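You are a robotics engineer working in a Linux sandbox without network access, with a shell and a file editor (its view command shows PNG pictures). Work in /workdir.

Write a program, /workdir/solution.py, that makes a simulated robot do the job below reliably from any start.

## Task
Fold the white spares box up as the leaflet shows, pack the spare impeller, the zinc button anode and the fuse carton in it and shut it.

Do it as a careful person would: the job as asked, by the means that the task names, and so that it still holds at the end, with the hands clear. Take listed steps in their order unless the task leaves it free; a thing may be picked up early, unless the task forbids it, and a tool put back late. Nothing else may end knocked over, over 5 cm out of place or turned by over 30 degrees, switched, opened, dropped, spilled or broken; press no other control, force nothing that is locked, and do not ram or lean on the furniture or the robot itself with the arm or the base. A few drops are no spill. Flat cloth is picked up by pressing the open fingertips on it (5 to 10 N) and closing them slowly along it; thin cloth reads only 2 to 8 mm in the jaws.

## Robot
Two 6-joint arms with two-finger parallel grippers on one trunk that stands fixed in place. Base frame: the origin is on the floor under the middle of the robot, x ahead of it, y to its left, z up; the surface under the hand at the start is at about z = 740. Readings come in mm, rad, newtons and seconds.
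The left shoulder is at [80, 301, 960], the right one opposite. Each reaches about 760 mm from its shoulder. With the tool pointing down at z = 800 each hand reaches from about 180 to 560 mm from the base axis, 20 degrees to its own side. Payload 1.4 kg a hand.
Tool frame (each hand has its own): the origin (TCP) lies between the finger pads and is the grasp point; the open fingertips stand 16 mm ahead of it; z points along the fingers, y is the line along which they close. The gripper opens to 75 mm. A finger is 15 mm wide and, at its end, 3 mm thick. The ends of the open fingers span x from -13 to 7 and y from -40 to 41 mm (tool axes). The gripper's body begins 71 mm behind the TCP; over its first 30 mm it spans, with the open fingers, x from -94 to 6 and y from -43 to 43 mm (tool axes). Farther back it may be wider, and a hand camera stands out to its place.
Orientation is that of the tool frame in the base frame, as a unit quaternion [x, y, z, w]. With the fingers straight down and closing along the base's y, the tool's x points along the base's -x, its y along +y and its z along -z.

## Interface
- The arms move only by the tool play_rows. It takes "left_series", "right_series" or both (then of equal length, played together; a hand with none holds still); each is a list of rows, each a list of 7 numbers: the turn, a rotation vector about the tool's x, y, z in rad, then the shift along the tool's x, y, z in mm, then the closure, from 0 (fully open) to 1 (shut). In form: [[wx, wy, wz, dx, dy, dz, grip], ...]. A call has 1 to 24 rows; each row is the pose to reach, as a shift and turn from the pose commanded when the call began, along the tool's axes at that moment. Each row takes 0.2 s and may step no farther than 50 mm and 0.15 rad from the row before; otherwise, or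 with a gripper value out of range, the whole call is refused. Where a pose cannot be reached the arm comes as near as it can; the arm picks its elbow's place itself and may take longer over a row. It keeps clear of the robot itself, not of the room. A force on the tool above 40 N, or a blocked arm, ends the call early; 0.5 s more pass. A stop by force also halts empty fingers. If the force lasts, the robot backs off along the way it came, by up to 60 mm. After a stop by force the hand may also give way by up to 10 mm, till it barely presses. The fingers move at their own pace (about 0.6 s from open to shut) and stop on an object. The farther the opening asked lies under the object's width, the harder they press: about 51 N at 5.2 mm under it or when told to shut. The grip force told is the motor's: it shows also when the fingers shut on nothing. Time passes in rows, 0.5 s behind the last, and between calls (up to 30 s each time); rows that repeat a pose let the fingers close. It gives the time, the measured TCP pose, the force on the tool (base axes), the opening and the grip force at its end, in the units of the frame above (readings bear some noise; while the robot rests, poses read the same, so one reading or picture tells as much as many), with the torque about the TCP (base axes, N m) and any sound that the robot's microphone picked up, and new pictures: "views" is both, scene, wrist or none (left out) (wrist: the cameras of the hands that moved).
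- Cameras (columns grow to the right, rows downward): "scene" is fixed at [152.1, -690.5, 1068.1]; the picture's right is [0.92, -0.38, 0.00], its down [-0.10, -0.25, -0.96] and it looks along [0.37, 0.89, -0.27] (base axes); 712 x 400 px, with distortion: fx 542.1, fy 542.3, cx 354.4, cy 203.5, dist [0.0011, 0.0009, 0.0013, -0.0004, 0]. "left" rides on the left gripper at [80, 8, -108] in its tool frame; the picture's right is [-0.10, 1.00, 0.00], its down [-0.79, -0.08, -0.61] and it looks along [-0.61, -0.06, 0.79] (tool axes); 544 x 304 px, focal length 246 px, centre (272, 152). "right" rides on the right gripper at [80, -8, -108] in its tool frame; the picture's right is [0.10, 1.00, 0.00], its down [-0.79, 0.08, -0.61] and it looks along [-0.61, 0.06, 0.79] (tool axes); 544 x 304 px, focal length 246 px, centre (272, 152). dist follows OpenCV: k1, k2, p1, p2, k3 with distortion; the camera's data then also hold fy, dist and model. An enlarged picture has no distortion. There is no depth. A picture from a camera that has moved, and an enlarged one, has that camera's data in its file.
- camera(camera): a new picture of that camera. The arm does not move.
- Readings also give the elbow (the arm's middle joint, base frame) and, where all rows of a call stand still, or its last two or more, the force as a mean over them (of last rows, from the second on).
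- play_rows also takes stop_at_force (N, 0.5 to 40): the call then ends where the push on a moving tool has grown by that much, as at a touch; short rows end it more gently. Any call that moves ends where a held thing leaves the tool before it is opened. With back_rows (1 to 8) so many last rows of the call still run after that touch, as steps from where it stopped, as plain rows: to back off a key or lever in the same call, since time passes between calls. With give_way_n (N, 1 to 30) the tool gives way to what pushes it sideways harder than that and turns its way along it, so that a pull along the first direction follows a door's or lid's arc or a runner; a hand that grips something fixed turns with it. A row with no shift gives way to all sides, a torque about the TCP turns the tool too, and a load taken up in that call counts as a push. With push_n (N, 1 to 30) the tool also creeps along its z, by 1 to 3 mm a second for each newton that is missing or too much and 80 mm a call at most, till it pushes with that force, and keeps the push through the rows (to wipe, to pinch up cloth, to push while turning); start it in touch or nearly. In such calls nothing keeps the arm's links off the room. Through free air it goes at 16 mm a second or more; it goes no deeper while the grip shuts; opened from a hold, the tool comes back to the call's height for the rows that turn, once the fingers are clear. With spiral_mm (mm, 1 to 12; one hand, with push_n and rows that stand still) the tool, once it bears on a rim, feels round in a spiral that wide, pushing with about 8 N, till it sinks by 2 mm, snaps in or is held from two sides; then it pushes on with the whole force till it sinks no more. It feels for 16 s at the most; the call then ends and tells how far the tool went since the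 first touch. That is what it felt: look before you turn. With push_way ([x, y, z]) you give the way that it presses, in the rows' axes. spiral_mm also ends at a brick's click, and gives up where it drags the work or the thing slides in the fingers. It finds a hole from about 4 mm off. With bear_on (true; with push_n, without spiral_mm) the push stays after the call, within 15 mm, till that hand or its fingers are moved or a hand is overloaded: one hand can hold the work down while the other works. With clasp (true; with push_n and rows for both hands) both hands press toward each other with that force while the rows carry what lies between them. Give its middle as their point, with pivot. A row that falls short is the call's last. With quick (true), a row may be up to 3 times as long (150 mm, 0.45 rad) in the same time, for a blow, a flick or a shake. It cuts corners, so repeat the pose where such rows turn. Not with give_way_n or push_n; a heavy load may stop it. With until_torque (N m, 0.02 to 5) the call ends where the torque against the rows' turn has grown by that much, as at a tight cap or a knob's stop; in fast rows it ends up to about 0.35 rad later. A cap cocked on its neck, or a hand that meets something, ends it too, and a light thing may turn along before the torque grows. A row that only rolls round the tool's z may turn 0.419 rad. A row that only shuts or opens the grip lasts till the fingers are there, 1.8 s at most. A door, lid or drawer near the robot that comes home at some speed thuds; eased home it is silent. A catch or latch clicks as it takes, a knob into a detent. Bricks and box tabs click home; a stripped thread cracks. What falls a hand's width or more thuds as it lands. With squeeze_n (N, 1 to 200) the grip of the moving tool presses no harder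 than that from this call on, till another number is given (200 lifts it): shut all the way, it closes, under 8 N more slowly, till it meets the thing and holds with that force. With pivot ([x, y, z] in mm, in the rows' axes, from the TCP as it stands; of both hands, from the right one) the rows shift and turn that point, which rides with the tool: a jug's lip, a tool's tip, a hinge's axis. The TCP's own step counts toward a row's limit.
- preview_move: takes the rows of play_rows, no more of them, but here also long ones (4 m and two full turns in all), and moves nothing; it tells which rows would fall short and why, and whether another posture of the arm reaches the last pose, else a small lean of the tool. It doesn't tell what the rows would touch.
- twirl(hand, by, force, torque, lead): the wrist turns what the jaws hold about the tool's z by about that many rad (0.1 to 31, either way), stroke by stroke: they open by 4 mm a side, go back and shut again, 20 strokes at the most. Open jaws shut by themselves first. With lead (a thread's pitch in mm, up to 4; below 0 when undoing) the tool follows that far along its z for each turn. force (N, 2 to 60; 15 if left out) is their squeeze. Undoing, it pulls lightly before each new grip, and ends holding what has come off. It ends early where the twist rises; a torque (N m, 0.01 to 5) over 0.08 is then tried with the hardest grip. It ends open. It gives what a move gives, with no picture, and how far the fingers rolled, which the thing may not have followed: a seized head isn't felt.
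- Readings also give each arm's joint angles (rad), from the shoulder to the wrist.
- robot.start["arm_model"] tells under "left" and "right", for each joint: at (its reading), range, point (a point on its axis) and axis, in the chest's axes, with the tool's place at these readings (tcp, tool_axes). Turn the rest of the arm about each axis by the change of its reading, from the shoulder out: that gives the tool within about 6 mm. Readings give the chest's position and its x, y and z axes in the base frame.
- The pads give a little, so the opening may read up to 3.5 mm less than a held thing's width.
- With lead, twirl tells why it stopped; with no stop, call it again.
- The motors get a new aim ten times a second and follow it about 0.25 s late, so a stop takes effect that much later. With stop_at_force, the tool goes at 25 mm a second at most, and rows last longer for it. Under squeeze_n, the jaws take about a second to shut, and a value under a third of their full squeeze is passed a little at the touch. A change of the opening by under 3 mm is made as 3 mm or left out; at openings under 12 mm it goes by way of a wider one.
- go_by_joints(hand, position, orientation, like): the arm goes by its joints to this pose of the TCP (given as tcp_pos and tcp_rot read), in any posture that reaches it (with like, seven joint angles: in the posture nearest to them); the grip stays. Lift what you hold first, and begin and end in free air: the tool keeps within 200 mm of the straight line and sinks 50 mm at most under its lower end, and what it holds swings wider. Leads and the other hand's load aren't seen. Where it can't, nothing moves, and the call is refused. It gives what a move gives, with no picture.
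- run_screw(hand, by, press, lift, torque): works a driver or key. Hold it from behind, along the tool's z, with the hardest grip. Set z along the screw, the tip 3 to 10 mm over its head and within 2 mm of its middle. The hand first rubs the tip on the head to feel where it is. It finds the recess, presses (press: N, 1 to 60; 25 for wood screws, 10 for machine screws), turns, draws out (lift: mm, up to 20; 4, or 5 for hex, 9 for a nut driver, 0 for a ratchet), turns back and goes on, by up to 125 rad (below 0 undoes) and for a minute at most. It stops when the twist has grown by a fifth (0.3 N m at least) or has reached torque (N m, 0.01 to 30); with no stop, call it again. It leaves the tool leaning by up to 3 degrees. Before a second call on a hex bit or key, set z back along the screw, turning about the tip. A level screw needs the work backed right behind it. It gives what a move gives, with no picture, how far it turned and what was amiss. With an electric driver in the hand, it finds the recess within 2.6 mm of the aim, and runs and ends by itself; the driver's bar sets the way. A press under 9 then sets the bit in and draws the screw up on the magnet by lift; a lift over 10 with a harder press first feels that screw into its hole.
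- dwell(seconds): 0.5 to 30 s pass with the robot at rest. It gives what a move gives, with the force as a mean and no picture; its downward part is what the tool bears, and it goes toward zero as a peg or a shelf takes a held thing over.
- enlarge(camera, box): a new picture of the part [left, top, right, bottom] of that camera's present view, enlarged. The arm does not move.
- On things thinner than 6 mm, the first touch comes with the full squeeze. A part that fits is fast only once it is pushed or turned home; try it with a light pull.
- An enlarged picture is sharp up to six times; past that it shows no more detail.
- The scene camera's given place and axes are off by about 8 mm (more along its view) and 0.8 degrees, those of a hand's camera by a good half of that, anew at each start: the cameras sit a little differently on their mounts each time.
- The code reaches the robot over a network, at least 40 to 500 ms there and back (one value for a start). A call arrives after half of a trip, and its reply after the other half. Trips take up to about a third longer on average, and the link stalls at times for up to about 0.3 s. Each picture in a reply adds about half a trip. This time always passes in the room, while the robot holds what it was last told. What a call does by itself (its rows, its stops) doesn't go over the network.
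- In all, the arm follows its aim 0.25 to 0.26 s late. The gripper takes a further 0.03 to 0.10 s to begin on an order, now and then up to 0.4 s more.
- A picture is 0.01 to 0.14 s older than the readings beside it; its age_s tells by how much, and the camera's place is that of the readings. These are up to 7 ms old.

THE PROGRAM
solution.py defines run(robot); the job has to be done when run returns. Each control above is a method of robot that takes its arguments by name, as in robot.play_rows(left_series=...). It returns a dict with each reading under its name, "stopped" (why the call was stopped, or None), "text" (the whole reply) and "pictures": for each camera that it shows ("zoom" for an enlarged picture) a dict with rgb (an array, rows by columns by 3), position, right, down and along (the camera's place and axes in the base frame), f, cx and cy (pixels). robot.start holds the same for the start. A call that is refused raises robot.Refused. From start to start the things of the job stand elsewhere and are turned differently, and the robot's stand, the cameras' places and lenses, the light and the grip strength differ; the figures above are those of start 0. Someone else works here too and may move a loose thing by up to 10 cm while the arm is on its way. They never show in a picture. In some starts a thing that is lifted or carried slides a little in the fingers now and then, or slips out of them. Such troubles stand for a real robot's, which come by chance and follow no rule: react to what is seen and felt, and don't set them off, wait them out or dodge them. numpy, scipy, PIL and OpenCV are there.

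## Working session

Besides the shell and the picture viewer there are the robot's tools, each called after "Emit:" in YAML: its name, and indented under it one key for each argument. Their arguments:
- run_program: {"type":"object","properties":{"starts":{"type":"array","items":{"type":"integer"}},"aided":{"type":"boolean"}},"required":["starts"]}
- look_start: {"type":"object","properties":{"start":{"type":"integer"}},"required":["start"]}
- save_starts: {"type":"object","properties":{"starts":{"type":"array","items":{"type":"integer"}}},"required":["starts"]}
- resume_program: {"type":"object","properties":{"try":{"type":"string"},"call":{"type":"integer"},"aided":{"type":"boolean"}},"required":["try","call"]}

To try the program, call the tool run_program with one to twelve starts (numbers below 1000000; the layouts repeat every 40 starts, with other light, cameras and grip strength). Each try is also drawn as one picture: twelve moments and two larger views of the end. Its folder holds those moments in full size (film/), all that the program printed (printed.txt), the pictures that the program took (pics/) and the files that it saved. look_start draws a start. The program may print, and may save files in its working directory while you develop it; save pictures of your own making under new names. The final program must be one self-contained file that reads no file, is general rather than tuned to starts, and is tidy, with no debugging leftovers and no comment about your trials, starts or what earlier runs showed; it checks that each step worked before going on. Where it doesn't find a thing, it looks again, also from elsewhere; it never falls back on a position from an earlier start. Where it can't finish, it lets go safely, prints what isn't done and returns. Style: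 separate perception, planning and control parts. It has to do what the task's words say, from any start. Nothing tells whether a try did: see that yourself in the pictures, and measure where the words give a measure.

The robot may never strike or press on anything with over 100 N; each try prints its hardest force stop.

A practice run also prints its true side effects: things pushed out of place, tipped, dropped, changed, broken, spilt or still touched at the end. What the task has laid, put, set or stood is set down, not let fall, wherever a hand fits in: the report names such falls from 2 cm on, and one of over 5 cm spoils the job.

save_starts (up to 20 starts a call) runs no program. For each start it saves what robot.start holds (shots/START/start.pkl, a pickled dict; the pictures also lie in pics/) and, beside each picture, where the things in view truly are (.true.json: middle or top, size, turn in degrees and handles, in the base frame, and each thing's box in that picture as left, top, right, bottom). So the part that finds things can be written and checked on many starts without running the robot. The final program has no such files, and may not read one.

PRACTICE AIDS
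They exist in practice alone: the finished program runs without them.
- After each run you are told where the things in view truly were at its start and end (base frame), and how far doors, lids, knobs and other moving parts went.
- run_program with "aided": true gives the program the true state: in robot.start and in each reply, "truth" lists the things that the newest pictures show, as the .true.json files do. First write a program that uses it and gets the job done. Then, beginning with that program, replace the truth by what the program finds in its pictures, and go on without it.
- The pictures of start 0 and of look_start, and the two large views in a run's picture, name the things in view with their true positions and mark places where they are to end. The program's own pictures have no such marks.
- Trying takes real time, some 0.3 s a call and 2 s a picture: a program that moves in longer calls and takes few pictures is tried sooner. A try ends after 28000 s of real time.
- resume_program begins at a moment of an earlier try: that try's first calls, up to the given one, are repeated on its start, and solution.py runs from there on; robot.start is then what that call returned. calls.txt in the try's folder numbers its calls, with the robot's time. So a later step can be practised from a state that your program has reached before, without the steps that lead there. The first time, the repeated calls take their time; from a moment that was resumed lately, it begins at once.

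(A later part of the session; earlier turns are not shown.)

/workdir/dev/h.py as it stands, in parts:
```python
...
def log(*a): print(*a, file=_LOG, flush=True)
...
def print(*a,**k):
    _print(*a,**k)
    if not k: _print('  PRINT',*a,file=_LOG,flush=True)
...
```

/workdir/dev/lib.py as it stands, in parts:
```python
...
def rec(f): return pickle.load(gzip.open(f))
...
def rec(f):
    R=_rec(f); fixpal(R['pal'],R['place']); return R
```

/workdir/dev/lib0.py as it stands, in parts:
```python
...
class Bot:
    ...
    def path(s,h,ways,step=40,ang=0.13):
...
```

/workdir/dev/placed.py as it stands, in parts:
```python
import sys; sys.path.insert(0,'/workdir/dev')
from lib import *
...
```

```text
truly, at the start (base frame, mm): white spares box middle [348.0, 54.0, 741.0], turned 141.0 degrees; spare impeller middle [265.0, 420.0, 751.0], turned 99.0 degrees; white spares box inside top [347.0, 53.0, 743.0], turned 141.0 degrees; zinc button anode middle [521.0, 269.0, 750.0], turned 124.0 degrees; fuse carton middle [259.0, -348.0, 750.0], turned 143.0 degrees; white spares box right front ear middle [317.0, 211.0, 741.0], turned to -0.0 degrees (shut 90.0, open 0.0); white spares box back wall middle [283.0, -26.0, 741.0], turned to -0.0 degrees (shut 90.0, open 0.0); white spares box left back ear middle [379.0, -103.0, 741.0], turned to 0.0 degrees (shut 90.0, open 0.0); white spares box lid middle [221.0, -102.0, 741.0], turned to 0.0 degrees (shut 90.0, open 0.0); white spares box left lid wing middle [306.0, -175.0, 741.0], turned to 0.0 degrees (shut 90.0, open 0.0); white spares box right side middle [252.0, 132.0, 741.0], turned to 0.0 degrees (shut 90.0, open 0.0); white spares box left side middle [443.0, -23.0, 741.0], turned to 0.0 degrees (shut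 90.0, open 0.0); white spares box wall top middle [431.0, 158.0, 741.0], turned to -0.0 degrees (shut 90.0, open 0.0); white spares box front wall middle [413.0, 134.0, 741.0], turned to -0.0 degrees (shut 90.0, open 0.0); white spares box inner wall middle [450.0, 181.0, 741.0], turned to -0.0 degrees (shut 90.0, open 0.0); white spares box right back ear middle [188.0, 52.0, 741.0], turned to 0.0 degrees (shut 90.0, open 0.0)
truly, at the end (base frame, mm): white spares box middle [403.0, 100.0, 741.0], turned -174.0 degrees; white spares box wall top middle [396.0, 173.0, 795.0], turned to 88.9 degrees (shut 90.0, open 0.0)
truly, parts that move: white spares box right front ear turns from 90 (shut) to 0 (open) degrees: -0 at the start, -31.8 to 146.1 on the way, 89.6 at the end; white spares box back wall turns from 90 (shut) to 0 (open) degrees: -0 at the start, -1 to 90.5 on the way, 87.5 at the end; white spares box left back ear turns from 90 (shut) to 0 (open) degrees: 0 at the start, -22.5 to 145.6 on the way, 89.4 at the end; white spares box lid turns from 90 (shut) to 0 (open) degrees: 0 at the start, -0.3 to 91.2 on the way, 91.2 at the end; white spares box left lid wing turns from 90 (shut) to 0 (open) degrees: 0 at the start, 0 to 150.3 on the way, 89.4 at the end; white spares box right side turns from 90 (shut) to 0 (open) degrees: 0 at the start, 0 to 147.5 on the way, 89.3 at the end; white spares box left side turns from 90 (shut) to 0 (open) degrees: 0 at the start, 0 to 144.3 on the way, 89.3 at the end; white spares box wall top turns from 90 (shut) to 0 (open) degrees: -0 at the start, -0 to 98.1 on the way, 88.9 at the end
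A try failed, as INJECTED anode at [515.8 294.1] uvz [-18.8 289.7  50.7]
A try failed, as INJECTED impeller at [320.5 250.7] uvz [-65.2 154.8  50.8]
A try failed, as INJECTED anode at [505.3 234.7] uvz [111.7 124.1  70.2]
A try failed, as INJECTED carton at [ 334.1 -233.5] uvz [-105.1 -326.2   51.6]
ALL DONE 675

start 488: the program ran to its end; ended at 2053 s after 728 calls; force stops 0; side effects: none; picture: runs/111_start488/film.png
truly, at the start (base frame, mm): white spares box middle [462.0, -68.0, 741.0], turned 49.0 degrees; spare impeller middle [495.0, 400.0, 751.0], turned 98.0 degrees; white spares box inside top [460.0, -67.0, 743.0], turned 49.0 degrees; zinc button anode middle [499.0, 273.0, 750.0], turned -99.0 degrees; fuse carton middle [568.0, -474.0, 750.0], turned 176.0 degrees; white spares box left back ear middle [304.0, -94.0, 741.0], turned to 0.0 degrees (shut 90.0, open 0.0); white spares box left side middle [381.0, -161.0, 741.0], turned to 0.0 degrees (shut 90.0, open 0.0); white spares box left lid wing middle [233.0, -19.0, 741.0], turned to 0.0 degrees (shut 90.0, open 0.0); white spares box back wall middle [383.0, -1.0, 741.0], turned to 0.0 degrees (shut 90.0, open 0.0); white spares box lid flap middle [239.0, 125.0, 741.0], turned to 0.0 degrees (shut 90.0, open 0.0); white spares box lid middle [309.0, 64.0, 741.0], turned to -0.0 degrees (shut 90.0, open 0.0); white spares box right lid wing middle [380.0, 151.0, 741.0], turned to 0.0 degrees (shut 90.0, open 0.0); white spares box left front ear middle [459.0, -228.0, 741.0], turned to -0.0 degrees (shut 90.0, open 0.0); white spares box front wall middle [540.0, -136.0, 741.0], turned to -0.0 degrees (shut 90.0, open 0.0); white spares box right back ear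 middle [465.0, 92.0, 741.0], turned to 0.0 degrees (shut 90.0, open 0.0); white spares box wall top middle [562.0, -155.0, 741.0], turned to -0.0 degrees (shut 90.0, open 0.0)
truly, at the end (base frame, mm): white spares box middle [364.0, 12.0, 741.0], turned 6.0 degrees
truly, parts that move: white spares box left back ear turns from 90 (shut) to 0 (open) degrees: 0 at the start, -27.9 to 146 on the way, 89.4 at the end; white spares box left side turns from 90 (shut) to 0 (open) degrees: 0 at the start, 0 to 146.6 on the way, 89.4 at the end; white spares box left lid wing turns from 90 (shut) to 0 (open) degrees: 0 at the start, 0 to 149.4 on the way, 89 at the end; white spares box back wall turns from 90 (shut) to 0 (open) degrees: 0 at the start, -1.2 to 90.5 on the way, 87.5 at the end; white spares box lid flap turns from 90 (shut) to 0 (open) degrees: 0 at the start, -15 to 122.4 on the way, 88.3 at the end; white spares box lid turns from 90 (shut) to 0 (open) degrees: -0 at the start, -1.9 to 91.2 on the way, 91.2 at the end; white spares box right lid wing turns from 90 (shut) to 0 (open) degrees: 0 at the start, 0 to 149.6 on the way, 89.2 at the end; white spares box left front ear turns from 90 (shut) to 0 (open) degrees: -0 at the start, -28.3 to 145.7 on the way, 89.6 at the end
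A try failed, as INJECTED anode at [481.8 325.8] uvz [ 307.4 -240.1   52. ]
A try failed, as INJECTED impeller at [571.9 178.6] uvz [ 105.1 -314.8  176.1]
A try failed, as INJECTED impeller at [624.5  40.9] uvz [ 186.8 -192.2  298.1]
A try failed, as INJECTED anode at [557.3 310. ] uvz [ 220.5 -271.4  197.7]
A try failed, as INJECTED carton at [ 555.4 -416.8] uvz [140.4 450.8  53.1]
ALL DONE 727

start 489: the program ran to its end; ended at 1724 s after 605 calls; force stops 0; side effects: none; picture: runs/111_start489/film.png
truly, at the start (base frame, mm): white spares box middle [391.0, 144.0, 741.0], turned 19.0 degrees; spare impeller middle [457.0, 510.0, 751.0], turned 47.0 degrees; white spares box inside top [390.0, 146.0, 743.0], turned 19.0 degrees; zinc button anode middle [359.0, 543.0, 750.0], turned -155.0 degrees; fuse carton middle [440.0, -245.0, 750.0], turned 153.0 degrees; white spares box left front ear middle [309.0, 7.0, 741.0], turned to -0.0 degrees (shut 90.0, open 0.0); white spares box left side middle [275.0, 103.0, 741.0], turned to 0.0 degrees (shut 90.0, open 0.0); white spares box left lid wing middle [217.0, 300.0, 741.0], turned to 0.0 degrees (shut 90.0, open 0.0); white spares box lid flap middle [293.0, 422.0, 741.0], turned to 0.0 degrees (shut 90.0, open 0.0); white spares box lid middle [324.0, 334.0, 741.0], turned to 0.0 degrees (shut 90.0, open 0.0); white spares box front wall middle [425.0, 47.0, 741.0], turned to -0.0 degrees (shut 90.0, open 0.0); white spares box wall top middle [435.0, 18.0, 741.0], turned to -0.0 degrees (shut 90.0, open 0.0); white spares box inner wall middle [445.0, -9.0, 741.0], turned to -0.0 degrees (shut 90.0, open 0.0); white spares box left back ear middle [241.0, 200.0, 741.0],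 turned to 0.0 degrees (shut 90.0, open 0.0); white spares box back wall middle [357.0, 241.0, 741.0], turned to -0.0 degrees (shut 90.0, open 0.0); white spares box right lid wing middle [429.0, 374.0, 741.0], turned to 0.0 degrees (shut 90.0, open 0.0)
truly, at the end (base frame, mm): white spares box wall top middle [396.0, -193.0, 795.0], turned to 88.2 degrees (shut 90.0, open 0.0); white spares box front wall middle [396.0, -196.0, 768.0], turned to 89.5 degrees (shut 90.0, open 0.0); white spares box lid flap middle [397.0, -185.0, 775.0], turned to 88.2 degrees (shut 90.0, open 0.0); white spares box inner wall middle [397.0, -189.0, 769.0], turned to 91.0 degrees (shut 90.0, open 0.0)
truly, parts that move: white spares box left front ear turns from 90 (shut) to 0 (open) degrees: -0 at the start, -29.9 to 146.1 on the way, 89.6 at the end; white spares box left side turns from 90 (shut) to 0 (open) degrees: 0 at the start, 0 to 147 on the way, 89.4 at the end; white spares box left lid wing turns from 90 (shut) to 0 (open) degrees: 0 at the start, 0 to 149.1 on the way, 88.9 at the end; white spares box lid flap turns from 90 (shut) to 0 (open) degrees: 0 at the start, -17.7 to 121.9 on the way, 88.2 at the end; white spares box lid turns from 90 (shut) to 0 (open) degrees: 0 at the start, -3.1 to 91.3 on the way, 91.3 at the end; white spares box front wall turns from 90 (shut) to 0 (open) degrees: -0 at the start, -0.1 to 90.5 on the way, 89.5 at the end; white spares box wall top turns from 90 (shut) to 0 (open) degrees: -0 at the start, -0 to 98.1 on the way, 88.2 at the end; white spares box inner wall turns from 90 (shut) to 0 (open) degrees: -0 at the start, -0 to 108.7 on the way, 91 at the end
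A try failed, as INJECTED carton at [ 439.4 -326.1] uvz [-104.6  460.8   52.6]
A try failed, as INJECTED impeller at [520.3 178.9] uvz [  84.1 -310.2  136.2]
A try failed, as INJECTED anode at [360.7 467.6] uvz [-105.  -580.2   52.2]
A try failed, as INJECTED carton at [ 411.7 -126.2] uvz [10.8  5.1 89.8]
ALL DONE 603

start 491: the program ran to its end; ended at 2179 s after 722 calls; force stops 0; side effects: none; picture: runs/111_start491/film.png
truly, at the start (base frame, mm): white spares box middle [363.0, 138.0, 741.0], turned 170.0 degrees; spare impeller middle [519.0, 429.0, 751.0], turned -82.0 degrees; white spares box inside top [363.0, 137.0, 743.0], turned 170.0 degrees; zinc button anode middle [410.0, 358.0, 750.0], turned -162.0 degrees; fuse carton middle [384.0, -401.0, 750.0], turned -66.0 degrees; white spares box right lid wing middle [217.0, -44.0, 741.0], turned to 0.0 degrees (shut 90.0, open 0.0); white spares box lid middle [328.0, -60.0, 741.0], turned to 0.0 degrees (shut 90.0, open 0.0); white spares box right back ear middle [224.0, 59.0, 741.0], turned to 0.0 degrees (shut 90.0, open 0.0); white spares box back wall middle [345.0, 36.0, 741.0], turned to -0.0 degrees (shut 90.0, open 0.0); white spares box lid flap middle [312.0, -152.0, 741.0], turned to 0.0 degrees (shut 90.0, open 0.0); white spares box right side middle [242.0, 160.0, 741.0], turned to 0.0 degrees (shut 90.0, open 0.0); white spares box left lid wing middle [438.0, -83.0, 741.0], turned to 0.0 degrees (shut 90.0, open 0.0); white spares box right front ear middle [260.0, 261.0, 741.0], turned to -0.0 degrees (shut 90.0, open 0.0); white spares box front wall middle [381.0, 240.0, 741.0], turned to -0.0 degrees (shut 90.0, open 0.0); white spares box wall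 top middle [386.0, 269.0, 741.0], turned to -0.0 degrees (shut 90.0, open 0.0); white spares box left back ear middle [466.0, 16.0, 741.0], turned to 0.0 degrees (shut 90.0, open 0.0)
truly, at the end (base frame, mm): white spares box wall top middle [393.0, 174.0, 795.0], turned to 85.3 degrees (shut 90.0, open 0.0); white spares box front wall middle [393.0, 177.0, 768.0], turned to 89.5 degrees (shut 90.0, open 0.0); white spares box lid flap middle [394.0, 166.0, 775.0], turned to 88.2 degrees (shut 90.0, open 0.0); white spares box inner wall middle [394.0, 170.0, 769.0], turned to 93.9 degrees (shut 90.0, open 0.0)
truly, parts that move: white spares box right lid wing turns from 90 (shut) to 0 (open) degrees: 0 at the start, 0 to 149.2 on the way, 88.8 at the end; white spares box lid turns from 90 (shut) to 0 (open) degrees: 0 at the start, -0.3 to 91.4 on the way, 91.4 at the end; white spares box right back ear turns from 90 (shut) to 0 (open) degrees: 0 at the start, -24.8 to 146 on the way, 89.4 at the end; white spares box back wall turns from 90 (shut) to 0 (open) degrees: -0 at the start, -1.4 to 90.5 on the way, 87.5 at the end; white spares box lid flap turns from 90 (shut) to 0 (open) degrees: 0 at the start, -19.9 to 121 on the way, 88.2 at the end; white spares box right side turns from 90 (shut) to 0 (open) degrees: 0 at the start, 0 to 145.1 on the way, 89.3 at the end; white spares box left lid wing turns from 90 (shut) to 0 (open) degrees: 0 at the start, 0 to 149.4 on the way, 89.1 at the end; white spares box right front ear turns from 90 (shut) to 0 (open) degrees: -0 at the start, -25.9 to 146.4 on the way, 89.6 at the end
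A try failed, as INJECTED impeller at [521.8 378.8] uvz [156.1 256.7 110.6]
A try failed, as INJECTED anode at [412. 330.] uvz [ 38.  220.1  51.1]
A try failed, as INJECTED carton at [ 540.3 -197.1] uvz [ 100.4 -316.4  239.8]
A try failed, as no hand can take the carton into the box
ALL DONE 721

start 494: the program ran to its end; ended at 1850 s after 680 calls; force stops 1, the hardest at 40 N; side effects: none; picture: runs/111_start494/film.png
truly, at the start (base frame, mm): white spares box middle [296.0, 214.0, 741.0], turned 172.0 degrees; spare impeller middle [250.0, 466.0, 751.0], turned -64.0 degrees; white spares box inside top [296.0, 213.0, 743.0], turned 172.0 degrees; zinc button anode middle [430.0, 540.0, 750.0], turned 163.0 degrees; fuse carton middle [349.0, -258.0, 750.0], turned -70.0 degrees; white spares box lid middle [267.0, 15.0, 741.0], turned to 0.0 degrees (shut 90.0, open 0.0); white spares box back wall middle [281.0, 112.0, 741.0], turned to -0.0 degrees (shut 90.0, open 0.0); white spares box lid flap middle [253.0, -77.0, 741.0], turned to 0.0 degrees (shut 90.0, open 0.0); white spares box left lid wing middle [378.0, -4.0, 741.0], turned to 0.0 degrees (shut 90.0, open 0.0); white spares box right lid wing middle [156.0, 28.0, 741.0], turned to 0.0 degrees (shut 90.0, open 0.0); white spares box left back ear middle [403.0, 95.0, 741.0], turned to 0.0 degrees (shut 90.0, open 0.0); white spares box wall top middle [316.0, 346.0, 741.0], turned to -0.0 degrees (shut 90.0, open 0.0); white spares box front wall middle [311.0, 317.0, 741.0], turned to -0.0 degrees (shut 90.0, open 0.0); white spares box inner wall middle [320.0, 375.0, 741.0], turned to -0.0 degrees (shut 90.0, open 0.0); white spares box right front ear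 middle [190.0, 334.0, 741.0], turned to -0.0 degrees (shut 90.0, open 0.0); white spares box left side middle [418.0, 196.0, 741.0], turned to 0.0 degrees (shut 90.0, open 0.0)
truly, at the end (base frame, mm): white spares box middle [399.0, 138.0, 741.0], turned -174.0 degrees; white spares box wall top middle [392.0, 212.0, 795.0], turned to 86.7 degrees (shut 90.0, open 0.0); white spares box front wall middle [391.0, 215.0, 768.0], turned to 89.5 degrees (shut 90.0, open 0.0); white spares box lid flap middle [392.0, 203.0, 776.0], turned to 88.5 degrees (shut 90.0, open 0.0); white spares box inner wall middle [392.0, 208.0, 769.0], turned to 92.6 degrees (shut 90.0, open 0.0)
truly, parts that move: white spares box lid turns from 90 (shut) to 0 (open) degrees: 0 at the start, -0.2 to 91 on the way, 91 at the end; white spares box back wall turns from 90 (shut) to 0 (open) degrees: -0 at the start, -1.1 to 90.5 on the way, 87.5 at the end; white spares box lid flap turns from 90 (shut) to 0 (open) degrees: 0 at the start, -13.9 to 122 on the way, 88.5 at the end; white spares box left lid wing turns from 90 (shut) to 0 (open) degrees: 0 at the start, 0 to 149.3 on the way, 89 at the end; white spares box right lid wing turns from 90 (shut) to 0 (open) degrees: 0 at the start, 0 to 149.2 on the way, 88.9 at the end; white spares box left back ear turns from 90 (shut) to 0 (open) degrees: 0 at the start, -22.2 to 145.7 on the way, 89.4 at the end; white spares box wall top turns from 90 (shut) to 0 (open) degrees: -0 at the start, -0 to 97.8 on the way, 86.7 at the end; white spares box front wall turns from 90 (shut) to 0 (open) degrees: -0 at the start, -0.1 to 90.5 on the way, 89.5 at the end
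A try failed, as INJECTED carton at [ 520.8 -320. ] uvz [ 299.  -502.2   32. ]
A try failed, as INJECTED impeller at [306.7 312.9] uvz [-74.9 159.9  51.6]
A try failed, as INJECTED anode at [437.2 168.6] uvz [40.1 22.9 85. ]
A try failed, as INJECTED carton at [ 550.3 -142.8] uvz [ 119.2 -300.1  258.7]
ALL DONE 679

start 495: the program ran to its end; ended at 2690 s after 975 calls; force stops 0; side effects: none; picture: runs/111_start495/film.png
truly, at the start (base frame, mm): white spares box middle [313.0, 9.0, 741.0], turned -2.0 degrees; spare impeller middle [251.0, 411.0, 751.0], turned 81.0 degrees; white spares box inside top [313.0, 11.0, 743.0], turned -2.0 degrees; zinc button anode middle [447.0, 291.0, 750.0], turned 150.0 degrees; fuse carton middle [347.0, -368.0, 750.0], turned 78.0 degrees; white spares box front wall middle [309.0, -94.0, 741.0], turned to -0.0 degrees (shut 90.0, open 0.0); white spares box wall top middle [308.0, -124.0, 741.0], turned to -0.0 degrees (shut 90.0, open 0.0); white spares box lid middle [321.0, 210.0, 741.0], turned to 0.0 degrees (shut 90.0, open 0.0); white spares box inner wall middle [307.0, -153.0, 741.0], turned to -0.0 degrees (shut 90.0, open 0.0); white spares box back wall middle [317.0, 112.0, 741.0], turned to -0.0 degrees (shut 90.0, open 0.0); white spares box right lid wing middle [433.0, 209.0, 741.0], turned to 0.0 degrees (shut 90.0, open 0.0); white spares box right front ear middle [432.0, -98.0, 741.0], turned to -0.0 degrees (shut 90.0, open 0.0); white spares box lid flap middle [324.0, 304.0, 741.0], turned to 0.0 degrees (shut 90.0, open 0.0); white spares box right back ear middle [440.0, 107.0, 741.0], turned to 0.0 degrees (shut 90.0, open 0.0); white spares box left front ear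 middle [186.0, -88.0, 741.0], turned to -0.0 degrees (shut 90.0, open 0.0); white spares box right side middle [436.0, 4.0, 741.0], turned to 0.0 degrees (shut 90.0, open 0.0)
truly, at the end (base frame, mm): white spares box middle [402.0, -121.0, 741.0], turned -6.0 degrees; spare impeller middle [361.0, -138.0, 754.0], turned 83.0 degrees; white spares box inside top [402.0, -119.0, 743.0], turned -6.0 degrees; fuse carton middle [347.0, -368.0, 750.0], turned 78.0 degrees; white spares box left front ear middle [327.0, -186.0, 768.0], turned to 89.6 degrees (shut 90.0, open 0.0); white spares box wall top middle [394.0, -194.0, 795.0], turned to 84.6 degrees (shut 90.0, open 0.0); white spares box front wall middle [394.0, -197.0, 768.0], turned to 89.5 degrees (shut 90.0, open 0.0); white spares box inner wall middle [395.0, -190.0, 769.0], turned to 94.6 degrees (shut 90.0, open 0.0)
truly, parts that move: white spares box front wall turns from 90 (shut) to 0 (open) degrees: -0 at the start, -0.1 to 90.5 on the way, 89.5 at the end; white spares box wall top turns from 90 (shut) to 0 (open) degrees: -0 at the start, -0 to 98.1 on the way, 84.6 at the end; white spares box lid turns from 90 (shut) to 0 (open) degrees: 0 at the start, -0.2 to 17.7 on the way, 11.1 at the end; white spares box inner wall turns from 90 (shut) to 0 (open) degrees: -0 at the start, -0.1 to 109.9 on the way, 94.6 at the end; white spares box back wall turns from 90 (shut) to 0 (open) degrees: -0 at the start, -0.5 to 38.5 on the way, 22 at the end; white spares box right lid wing turns from 90 (shut) to 0 (open) degrees: 0 at the start, 0 to 149.8 on the way, 89.3 at the end; white spares box right front ear turns from 90 (shut) to 0 (open) degrees: -0 at the start, -25.6 to 145.6 on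 the way, 89.6 at the end; white spares box lid flap turns from 90 (shut) to 0 (open) degrees: 0 at the start, -16.9 to 122.6 on the way, 72.5 at the end
A try failed, as INJECTED impeller at [235.4  53.1] uvz [-183.7 -156.4  175.3]
A try failed, as INJECTED anode at [628.9 126.2] uvz [ 197.7 -271.6  243.1]
A try failed, as no hand can take the anode into the box
A try failed, as no hand can take the anode into the box
FAILED pack the anode 975 Trouble('the anode is not to be found')

start 501: the program ran to its end; ended at 1937 s after 713 calls; force stops 1, the hardest at 40 N; side effects: none; picture: runs/111_start501/film.png
truly, at the start (base frame, mm): white spares box middle [504.0, 66.0, 741.0], turned 32.0 degrees; spare impeller middle [639.0, 418.0, 751.0], turned -24.0 degrees; white spares box inside top [503.0, 68.0, 743.0], turned 32.0 degrees; zinc button anode middle [415.0, 491.0, 750.0], turned -110.0 degrees; fuse carton middle [616.0, -345.0, 750.0], turned 159.0 degrees; white spares box left side middle [400.0, 0.0, 741.0], turned to 0.0 degrees (shut 90.0, open 0.0); white spares box left front ear middle [455.0, -86.0, 741.0], turned to -0.0 degrees (shut 90.0, open 0.0); white spares box lid flap middle [347.0, 315.0, 741.0], turned to 0.0 degrees (shut 90.0, open 0.0); white spares box left lid wing middle [300.0, 179.0, 741.0], turned to 0.0 degrees (shut 90.0, open 0.0); white spares box lid middle [396.0, 236.0, 741.0], turned to -0.0 degrees (shut 90.0, open 0.0); white spares box left back ear middle [345.0, 87.0, 741.0], turned to 0.0 degrees (shut 90.0, open 0.0); white spares box back wall middle [449.0, 154.0, 741.0], turned to -0.0 degrees (shut 90.0, open 0.0); white spares box right lid wing middle [490.0, 299.0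, 741.0], turned to 0.0 degrees (shut 90.0, open 0.0); white spares box front wall middle [559.0, -21.0, 741.0], turned to -0.0 degrees (shut 90.0, open 0.0); white spares box wall top middle [575.0, -46.0, 741.0], turned to -0.0 degrees (shut 90.0, open 0.0); white spares box inner wall middle [591.0, -71.0, 741.0], turned to -0.0 degrees (shut 90.0, open 0.0)
truly, at the end (base frame, mm): 
truly, parts that move: white spares box left side turns from 90 (shut) to 0 (open) degrees: 0 at the start, -2 to 147.5 on the way, 89.4 at the end; white spares box left front ear turns from 90 (shut) to 0 (open) degrees: -0 at the start, -32.1 to 145.6 on the way, 89.6 at the end; white spares box lid flap turns from 90 (shut) to 0 (open) degrees: 0 at the start, -15.8 to 122.4 on the way, 87.8 at the end; white spares box left lid wing turns from 90 (shut) to 0 (open) degrees: 0 at the start, 0 to 149.4 on the way, 89 at the end; white spares box lid turns from 90 (shut) to 0 (open) degrees: -0 at the start, -0.3 to 91.8 on the way, 91.8 at the end; white spares box left back ear turns from 90 (shut) to 0 (open) degrees: 0 at the start, -31 to 145.5 on the way, 89.4 at the end; white spares box back wall turns from 90 (shut) to 0 (open) degrees: -0 at the start, -0.9 to 90.5 on the way, 87.6 at the end; white spares box right lid wing turns from 90 (shut) to 0 (open) degrees: 0 at the start, 0 to 149.7 on the way, 89.2 at the end
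A try failed, as stopped in row 21 (right hand): the arm was blocked (hand on something outside); the commanded pose is now the measured one
A try failed, as INJECTED impeller at [597.3 217.9] uvz [ 150.5 -301.1  105.6]
A try failed, as INJECTED impeller at [626.7 195.8] uvz [ 179.6 -276.5  155.6]
A try failed, as INJECTED anode at [451.2 266.7] uvz [   6.4 -346.4   53.2]
A try failed, as INJECTED carton at [ 514.4 -179. ] uvz [71.2 99.6 98.4]
ALL DONE 712

start 506: the program ran to its end; ended at 1915 s after 663 calls; force stops 0; side effects: none; picture: runs/111_start506/film.png
truly, at the start (base frame, mm): white spares box middle [457.0, 136.0, 741.0], turned -156.0 degrees; spare impeller middle [646.0, 432.0, 751.0], turned -143.0 degrees; white spares box inside top [458.0, 134.0, 743.0], turned -156.0 degrees; zinc button anode middle [412.0, 430.0, 750.0], turned -24.0 degrees; fuse carton middle [348.0, -158.0, 750.0], turned 151.0 degrees; white spares box right back ear middle [385.0, -7.0, 741.0], turned to 0.0 degrees (shut 90.0, open 0.0); white spares box right side middle [344.0, 86.0, 741.0], turned to 0.0 degrees (shut 90.0, open 0.0); white spares box inner wall middle [392.0, 285.0, 741.0], turned to -0.0 degrees (shut 90.0, open 0.0); white spares box wall top middle [404.0, 258.0, 741.0], turned to -0.0 degrees (shut 90.0, open 0.0); white spares box right front ear middle [303.0, 180.0, 741.0], turned to -0.0 degrees (shut 90.0, open 0.0); white spares box front wall middle [416.0, 230.0, 741.0], turned to -0.0 degrees (shut 90.0, open 0.0); white spares box right lid wing middle [436.0, -97.0, 741.0], turned to 0.0 degrees (shut 90.0, open 0.0); white spares box back wall middle [498.0, 41.0, 741.0], turned to -0.0 degrees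 (shut 90.0, open 0.0); white spares box left front ear middle [529.0, 279.0, 741.0], turned to -0.0 degrees (shut 90.0, open 0.0); white spares box lid middle [538.0, -49.0, 741.0], turned to 0.0 degrees (shut 90.0, open 0.0); white spares box left side middle [570.0, 185.0, 741.0], turned to 0.0 degrees (shut 90.0, open 0.0)
truly, at the end (base frame, mm): white spares box wall top middle [400.0, 196.0, 795.0], turned to 87.7 degrees (shut 90.0, open 0.0); white spares box front wall middle [400.0, 199.0, 768.0], turned to 89.5 degrees (shut 90.0, open 0.0); white spares box lid flap middle [401.0, 187.0, 776.0], turned to 88.4 degrees (shut 90.0, open 0.0); white spares box inner wall middle [401.0, 192.0, 769.0], turned to 91.5 degrees (shut 90.0, open 0.0)
truly, parts that move: white spares box right back ear turns from 90 (shut) to 0 (open) degrees: 0 at the start, -24.7 to 144.9 on the way, 89.4 at the end; white spares box right side turns from 90 (shut) to 0 (open) degrees: 0 at the start, 0 to 145.1 on the way, 89.3 at the end; white spares box inner wall turns from 90 (shut) to 0 (open) degrees: -0 at the start, -0 to 110.3 on the way, 91.5 at the end; white spares box wall top turns from 90 (shut) to 0 (open) degrees: -0 at the start, -0 to 97.8 on the way, 87.7 at the end; white spares box right front ear turns from 90 (shut) to 0 (open) degrees: -0 at the start, -25.9 to 145.8 on the way, 89.6 at the end; white spares box front wall turns from 90 (shut) to 0 (open) degrees: -0 at the start, -0.1 to 90.5 on the way, 89.5 at the end; white spares box right lid wing turns from 90 (shut) to 0 (open) degrees: 0 at the start, 0 to 149.9 on the way, 89.1 at the end; white spares box back wall turns from 90 (shut) to 0 (open) degrees: -0 at the start, -0.6 to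 90.5 on the way, 87.5 at the end
A try failed, as INJECTED carton at [ 375.9 -199.4] uvz [-199.3 -278.1   51.7]
A try failed, as INJECTED impeller at [398.3 183.6] uvz [ 6.3 58.  88.4]
A try failed, as INJECTED anode at [429.6 232. ] uvz [ 40.5 103.3 129.8]
A try failed, as INJECTED carton at [ 514.4 -195.8] uvz [  73.6 -330.9  114.9]
ALL DONE 662

start 516: the program ran to its end; ended at 1669 s after 634 calls; force stops 0; side effects: none; picture: runs/111_start516/film.png
truly, at the start (base frame, mm): white spares box middle [462.0, -2.0, 741.0], turned 49.0 degrees; spare impeller middle [576.0, 391.0, 751.0], turned 114.0 degrees; white spares box inside top [460.0, -1.0, 743.0], turned 49.0 degrees; zinc button anode middle [364.0, 328.0, 750.0], turned 77.0 degrees; fuse carton middle [590.0, -257.0, 750.0], turned 29.0 degrees; white spares box right lid wing middle [382.0, 217.0, 741.0], turned to 0.0 degrees (shut 90.0, open 0.0); white spares box lid middle [310.0, 131.0, 741.0], turned to -0.0 degrees (shut 90.0, open 0.0); white spares box lid flap middle [240.0, 192.0, 741.0], turned to -0.0 degrees (shut 90.0, open 0.0); white spares box right back ear middle [466.0, 158.0, 741.0], turned to 0.0 degrees (shut 90.0, open 0.0); white spares box back wall middle [384.0, 66.0, 741.0], turned to -0.0 degrees (shut 90.0, open 0.0); white spares box left lid wing middle [234.0, 48.0, 741.0], turned to 0.0 degrees (shut 90.0, open 0.0); white spares box right side middle [543.0, 90.0, 741.0], turned to -0.0 degrees (shut 90.0, open 0.0); white spares box left back ear middle [303.0, -27.0, 741.0], turned to 0.0 degrees (shut 90.0, open 0.0); white spares box left side middle [380.0, -95.0, 741.0], turned to 0.0 degrees (shut 90.0, open 0.0);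 white spares box right front ear middle [620.0, 23.0, 741.0], turned to -0.0 degrees (shut 90.0, open 0.0); white spares box front wall middle [539.0, -70.0, 741.0], turned to -0.0 degrees (shut 90.0, open 0.0)
truly, at the end (base frame, mm): white spares box wall top middle [436.0, -181.0, 795.0], turned to 88.2 degrees (shut 90.0, open 0.0)
truly, parts that move: white spares box right lid wing turns from 90 (shut) to 0 (open) degrees: 0 at the start, 0 to 149.4 on the way, 88.7 at the end; white spares box lid turns from 90 (shut) to 0 (open) degrees: -0 at the start, -0.3 to 94.6 on the way, 94.6 at the end; white spares box lid flap turns from 90 (shut) to 0 (open) degrees: -0 at the start, -13.3 to 121.8 on the way, 85.2 at the end; white spares box right back ear turns from 90 (shut) to 0 (open) degrees: 0 at the start, -24.6 to 145.8 on the way, 89.6 at the end; white spares box back wall turns from 90 (shut) to 0 (open) degrees: -0 at the start, -1.2 to 90.5 on the way, 87.8 at the end; white spares box left lid wing turns from 90 (shut) to 0 (open) degrees: 0 at the start, 0 to 149.3 on the way, 88.7 at the end; white spares box right side turns from 90 (shut) to 0 (open) degrees: -0 at the start, -0 to 145.1 on the way, 89.7 at the end; white spares box left back ear turns from 90 (shut) to 0 (open) degrees: 0 at the start, -27.6 to 145.7 on the way, 89.6 at the end
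A try failed, as INJECTED impeller at [579.3 273.6] uvz [ 149.  -379.6   52. ]
A try failed, as INJECTED anode at [398.4 257.7] uvz [ -32.3 -358.7   52.9]
A try failed, as INJECTED carton at [425.8 -70.8] uvz [ -2.1 -30.8  76.1]
ALL DONE 632
```

```bash
cd /workdir && cp -r src /tmp/src_B; for s in 481 495; do awk '/INJECTED/{n=NR} {L[NR]=$0} END{for(i=n;i<=NR;i++)print L[i]}' runs/111_start$s/log.txt | grep -v "^  spares [0-9]* [lr]$\|look\|felt" | cut -c1-130 | head -34; done; cat > /tmp/v.py <<'EOF'
import sys; sys.path.insert(0,'/workdir/dev')
from lib import *
import re
ims=[]
for run,name in (('111_start481','carton'),('111_start495','anode')):
    L=open(f'/workdir/runs/{run}/log.txt').read(); i=L.rindex('INJECTED'); cs=re.findall(r'spares (\d+) \w.*'+name,L[i:]); cs=[cs[0],cs[1],cs[-1]]; print(run,cs)
    for c in cs: R=rec(f'/workdir/runs/{run}/spare{int(c):04d}.pkl.gz'); ims.append(R['pic'].rgb); print(R['true'][name])
cv2.imwrite('tmp.png',np.vstack([np.hstack(ims[i:i+3]) for i in range(0,6,3)])[:,:,::-1])
EOF
python3 /tmp/v.py
```

```text
  PRINT A try failed, as INJECTED carton at [ 492.5 -175.7] uvz [  52.1 -309.   246.9]
  spares 546 r carton(484,-165,135.0) err[ 0.2 -2. ]
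  spares 548 r carton(491,-155,147.0) err[7.2 8. ]
  grasp carton 548 None
  script hold_front 548-555 w8.6
   hold reads [-1.9 -1.1  8. ] -> [-1.9 -1.1  8. ] push [ 0.  0. -8.]
  spares 563 r carton(484,-166,153.8) err[ 0.2 -2.5]
  spares 568 r carton(496,-164,157.5) err[11.7 -1. ]
  PRINT A try failed, as the carton is not in the jaws
  spares 579 r carton(498,-151,-1.5) err[11.3  5. ]
  script hold_front 579-586 w8.6
   hold reads [ 3.  -1.8  9.9] -> [ 3.  -1.8  9.9] push [ 0.  0. -8.]
  spares 594 r carton(488,-160,159.8) err[ 1.3 -4. ]
  grasp carton 594 None
  script hold_front 594-600 w8.6
   hold reads [4.  0.1 8.3] -> [4.  0.1 8.3] push [ 0.  0. -8.]
  spares 607 r carton(489,-160,0.0) err[ 2.3 -4. ]
  spares 612 r carton(500,-158,-3.0) err[13.3 -2. ]
  PRINT A try failed, as the carton is not in the jaws
  spares 623 r carton(485,-156,155.2) err[ 0.3 -1.5]
  script hold_front 623-630 w8.6
   hold reads [-6.5  1.6  7.9] -> [-6.5  1.6  7.9] push [ 0.  0. -8.]
  spares 638 r carton(486,-158,174.0) err[ 1.3 -3. ]
  grasp carton 638 None
  script hold_front 638-643 w8.6
   hold reads [-0.2 -0.1  8.6] -> [-0.2 -0.1  8.6] push [ 0.  0. -8.]
  spares 650 r carton(486,-158,156.8) err[ 1.3 -3. ]
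  spares 655 r carton(498,-155,166.5) err[13.3 -0. ]
  PRINT A try failed, as the carton is not in the jaws
  spares 666 r carton(484,-156,7.5) err[ 1.3 -1. ]
  script hold_front 666-673 w8.6
   hold reads [-6.   1.7  7.6] -> [-6.   1.7  7.6] push [ 0.  0. -8.]
  spares 680 r carton(486,-159,168.0) err[ 2.8 -4. ]
  grasp carton 680 None
  PRINT A try failed, as INJECTED anode at [628.9 126.2] uvz [ 197.7 -271.6  243.1]
  spares 480 l anode(488,128,0.0) err[ 4.2 -3.3]
  spares 482 l anode(490,122,0.0) err[ 6.7 -9.8]
  grasp anode 482 None
  script hold_front 482-487 w8.5
   hold reads [-0.4 -0.1  9. ] -> [-0.4 -0.1  9. ] push [ 0.  0. -8.]
  spares 495 l anode(490,128,0.0) err[ 6.7 -3.3]
  spares 500 l anode(495,133,0.0) err[11.2  1.2]
  grasp anode 504 ('left', '(489,133,-176.7)', 20, '->', '(478,140,-175.9)', 47.2)
  glance 510 mis 1.28 [0. 0.]
  script hold_front 512-518 w8.5
   hold reads [ 0.5 -0.5  7.5] -> [ 0.5 -0.5  7.5] push [ 0.  0. -8.]
  spares 525 l anode(478,136,0.0) err[ 4.1 -2.8]
  grasp anode 525 None
  script hold_front 525-531 w8.5
   hold reads [-0.6 -0.2  8.4] -> [-0.6 -0.2  8.4] push [ 0.  0. -8.]
  spares 539 l anode(480,138,0.0) err[ 6.1 -1.3]
  spares 544 l anode(484,140,0.0) err[10.1  1.2]
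  grasp anode 548 ('left', '(478,140,-176.2)', 20, '->', '(478,140,-175.9)', 47.2)
  glance 553 mis 1.35 [0. 0.]
  script hold_front 555-561 w8.5
   hold reads [ 1.  -1.5  8.5] -> [ 1.  -1.5  8.5] push [ 0.  0. -8.]
  spares 569 l anode(474,138,0.0) err[ 3.6 -2.8]
  grasp anode 569 None
  spares 571 l anode(475,136,0.0) err[ 4.1 -5.3]
  spares 577 l anode(474,136,0.0) err[ 3.1 -5.3]
  grasp anode 586 ('left', '(475,144,83.3)', 50, '->', '(481,145,84.1)', 46.8)
  glance 591 mis 1.03 [0. 0.]
  PRINT A try failed, as no hand can take the anode into the box
  spares 601 l anode(480,138,0.0) err[ 3.6 -2.8]
  grasp anode 601 None
  script hold_front 601-607 w8.8
   hold reads [-1.2 -1.3  8.3] -> [-1.2 -1.3  8.3] push [ 0.  0. -8.]
  spares 615 l anode(484,139,0.0) err[ 7.6 -1.8]
111_start481 ['546', '548', '741']
(array([ 483.77, -162.99,  762.  ]), -35.0, 90)
(array([ 483.77, -162.99,  762.  ]), -35.0, 90)
(array([ 484.69, -153.98,  762.  ]), -12.0, 90)
111_start495 ['480', '482', '765']
(array([483.85, 131.79, 750.  ]), 116.0, 180)
(array([483.85, 131.79, 750.  ]), 116.0, 180)
(array([406.83,  92.83, 750.  ]), 118.0, 180)
```

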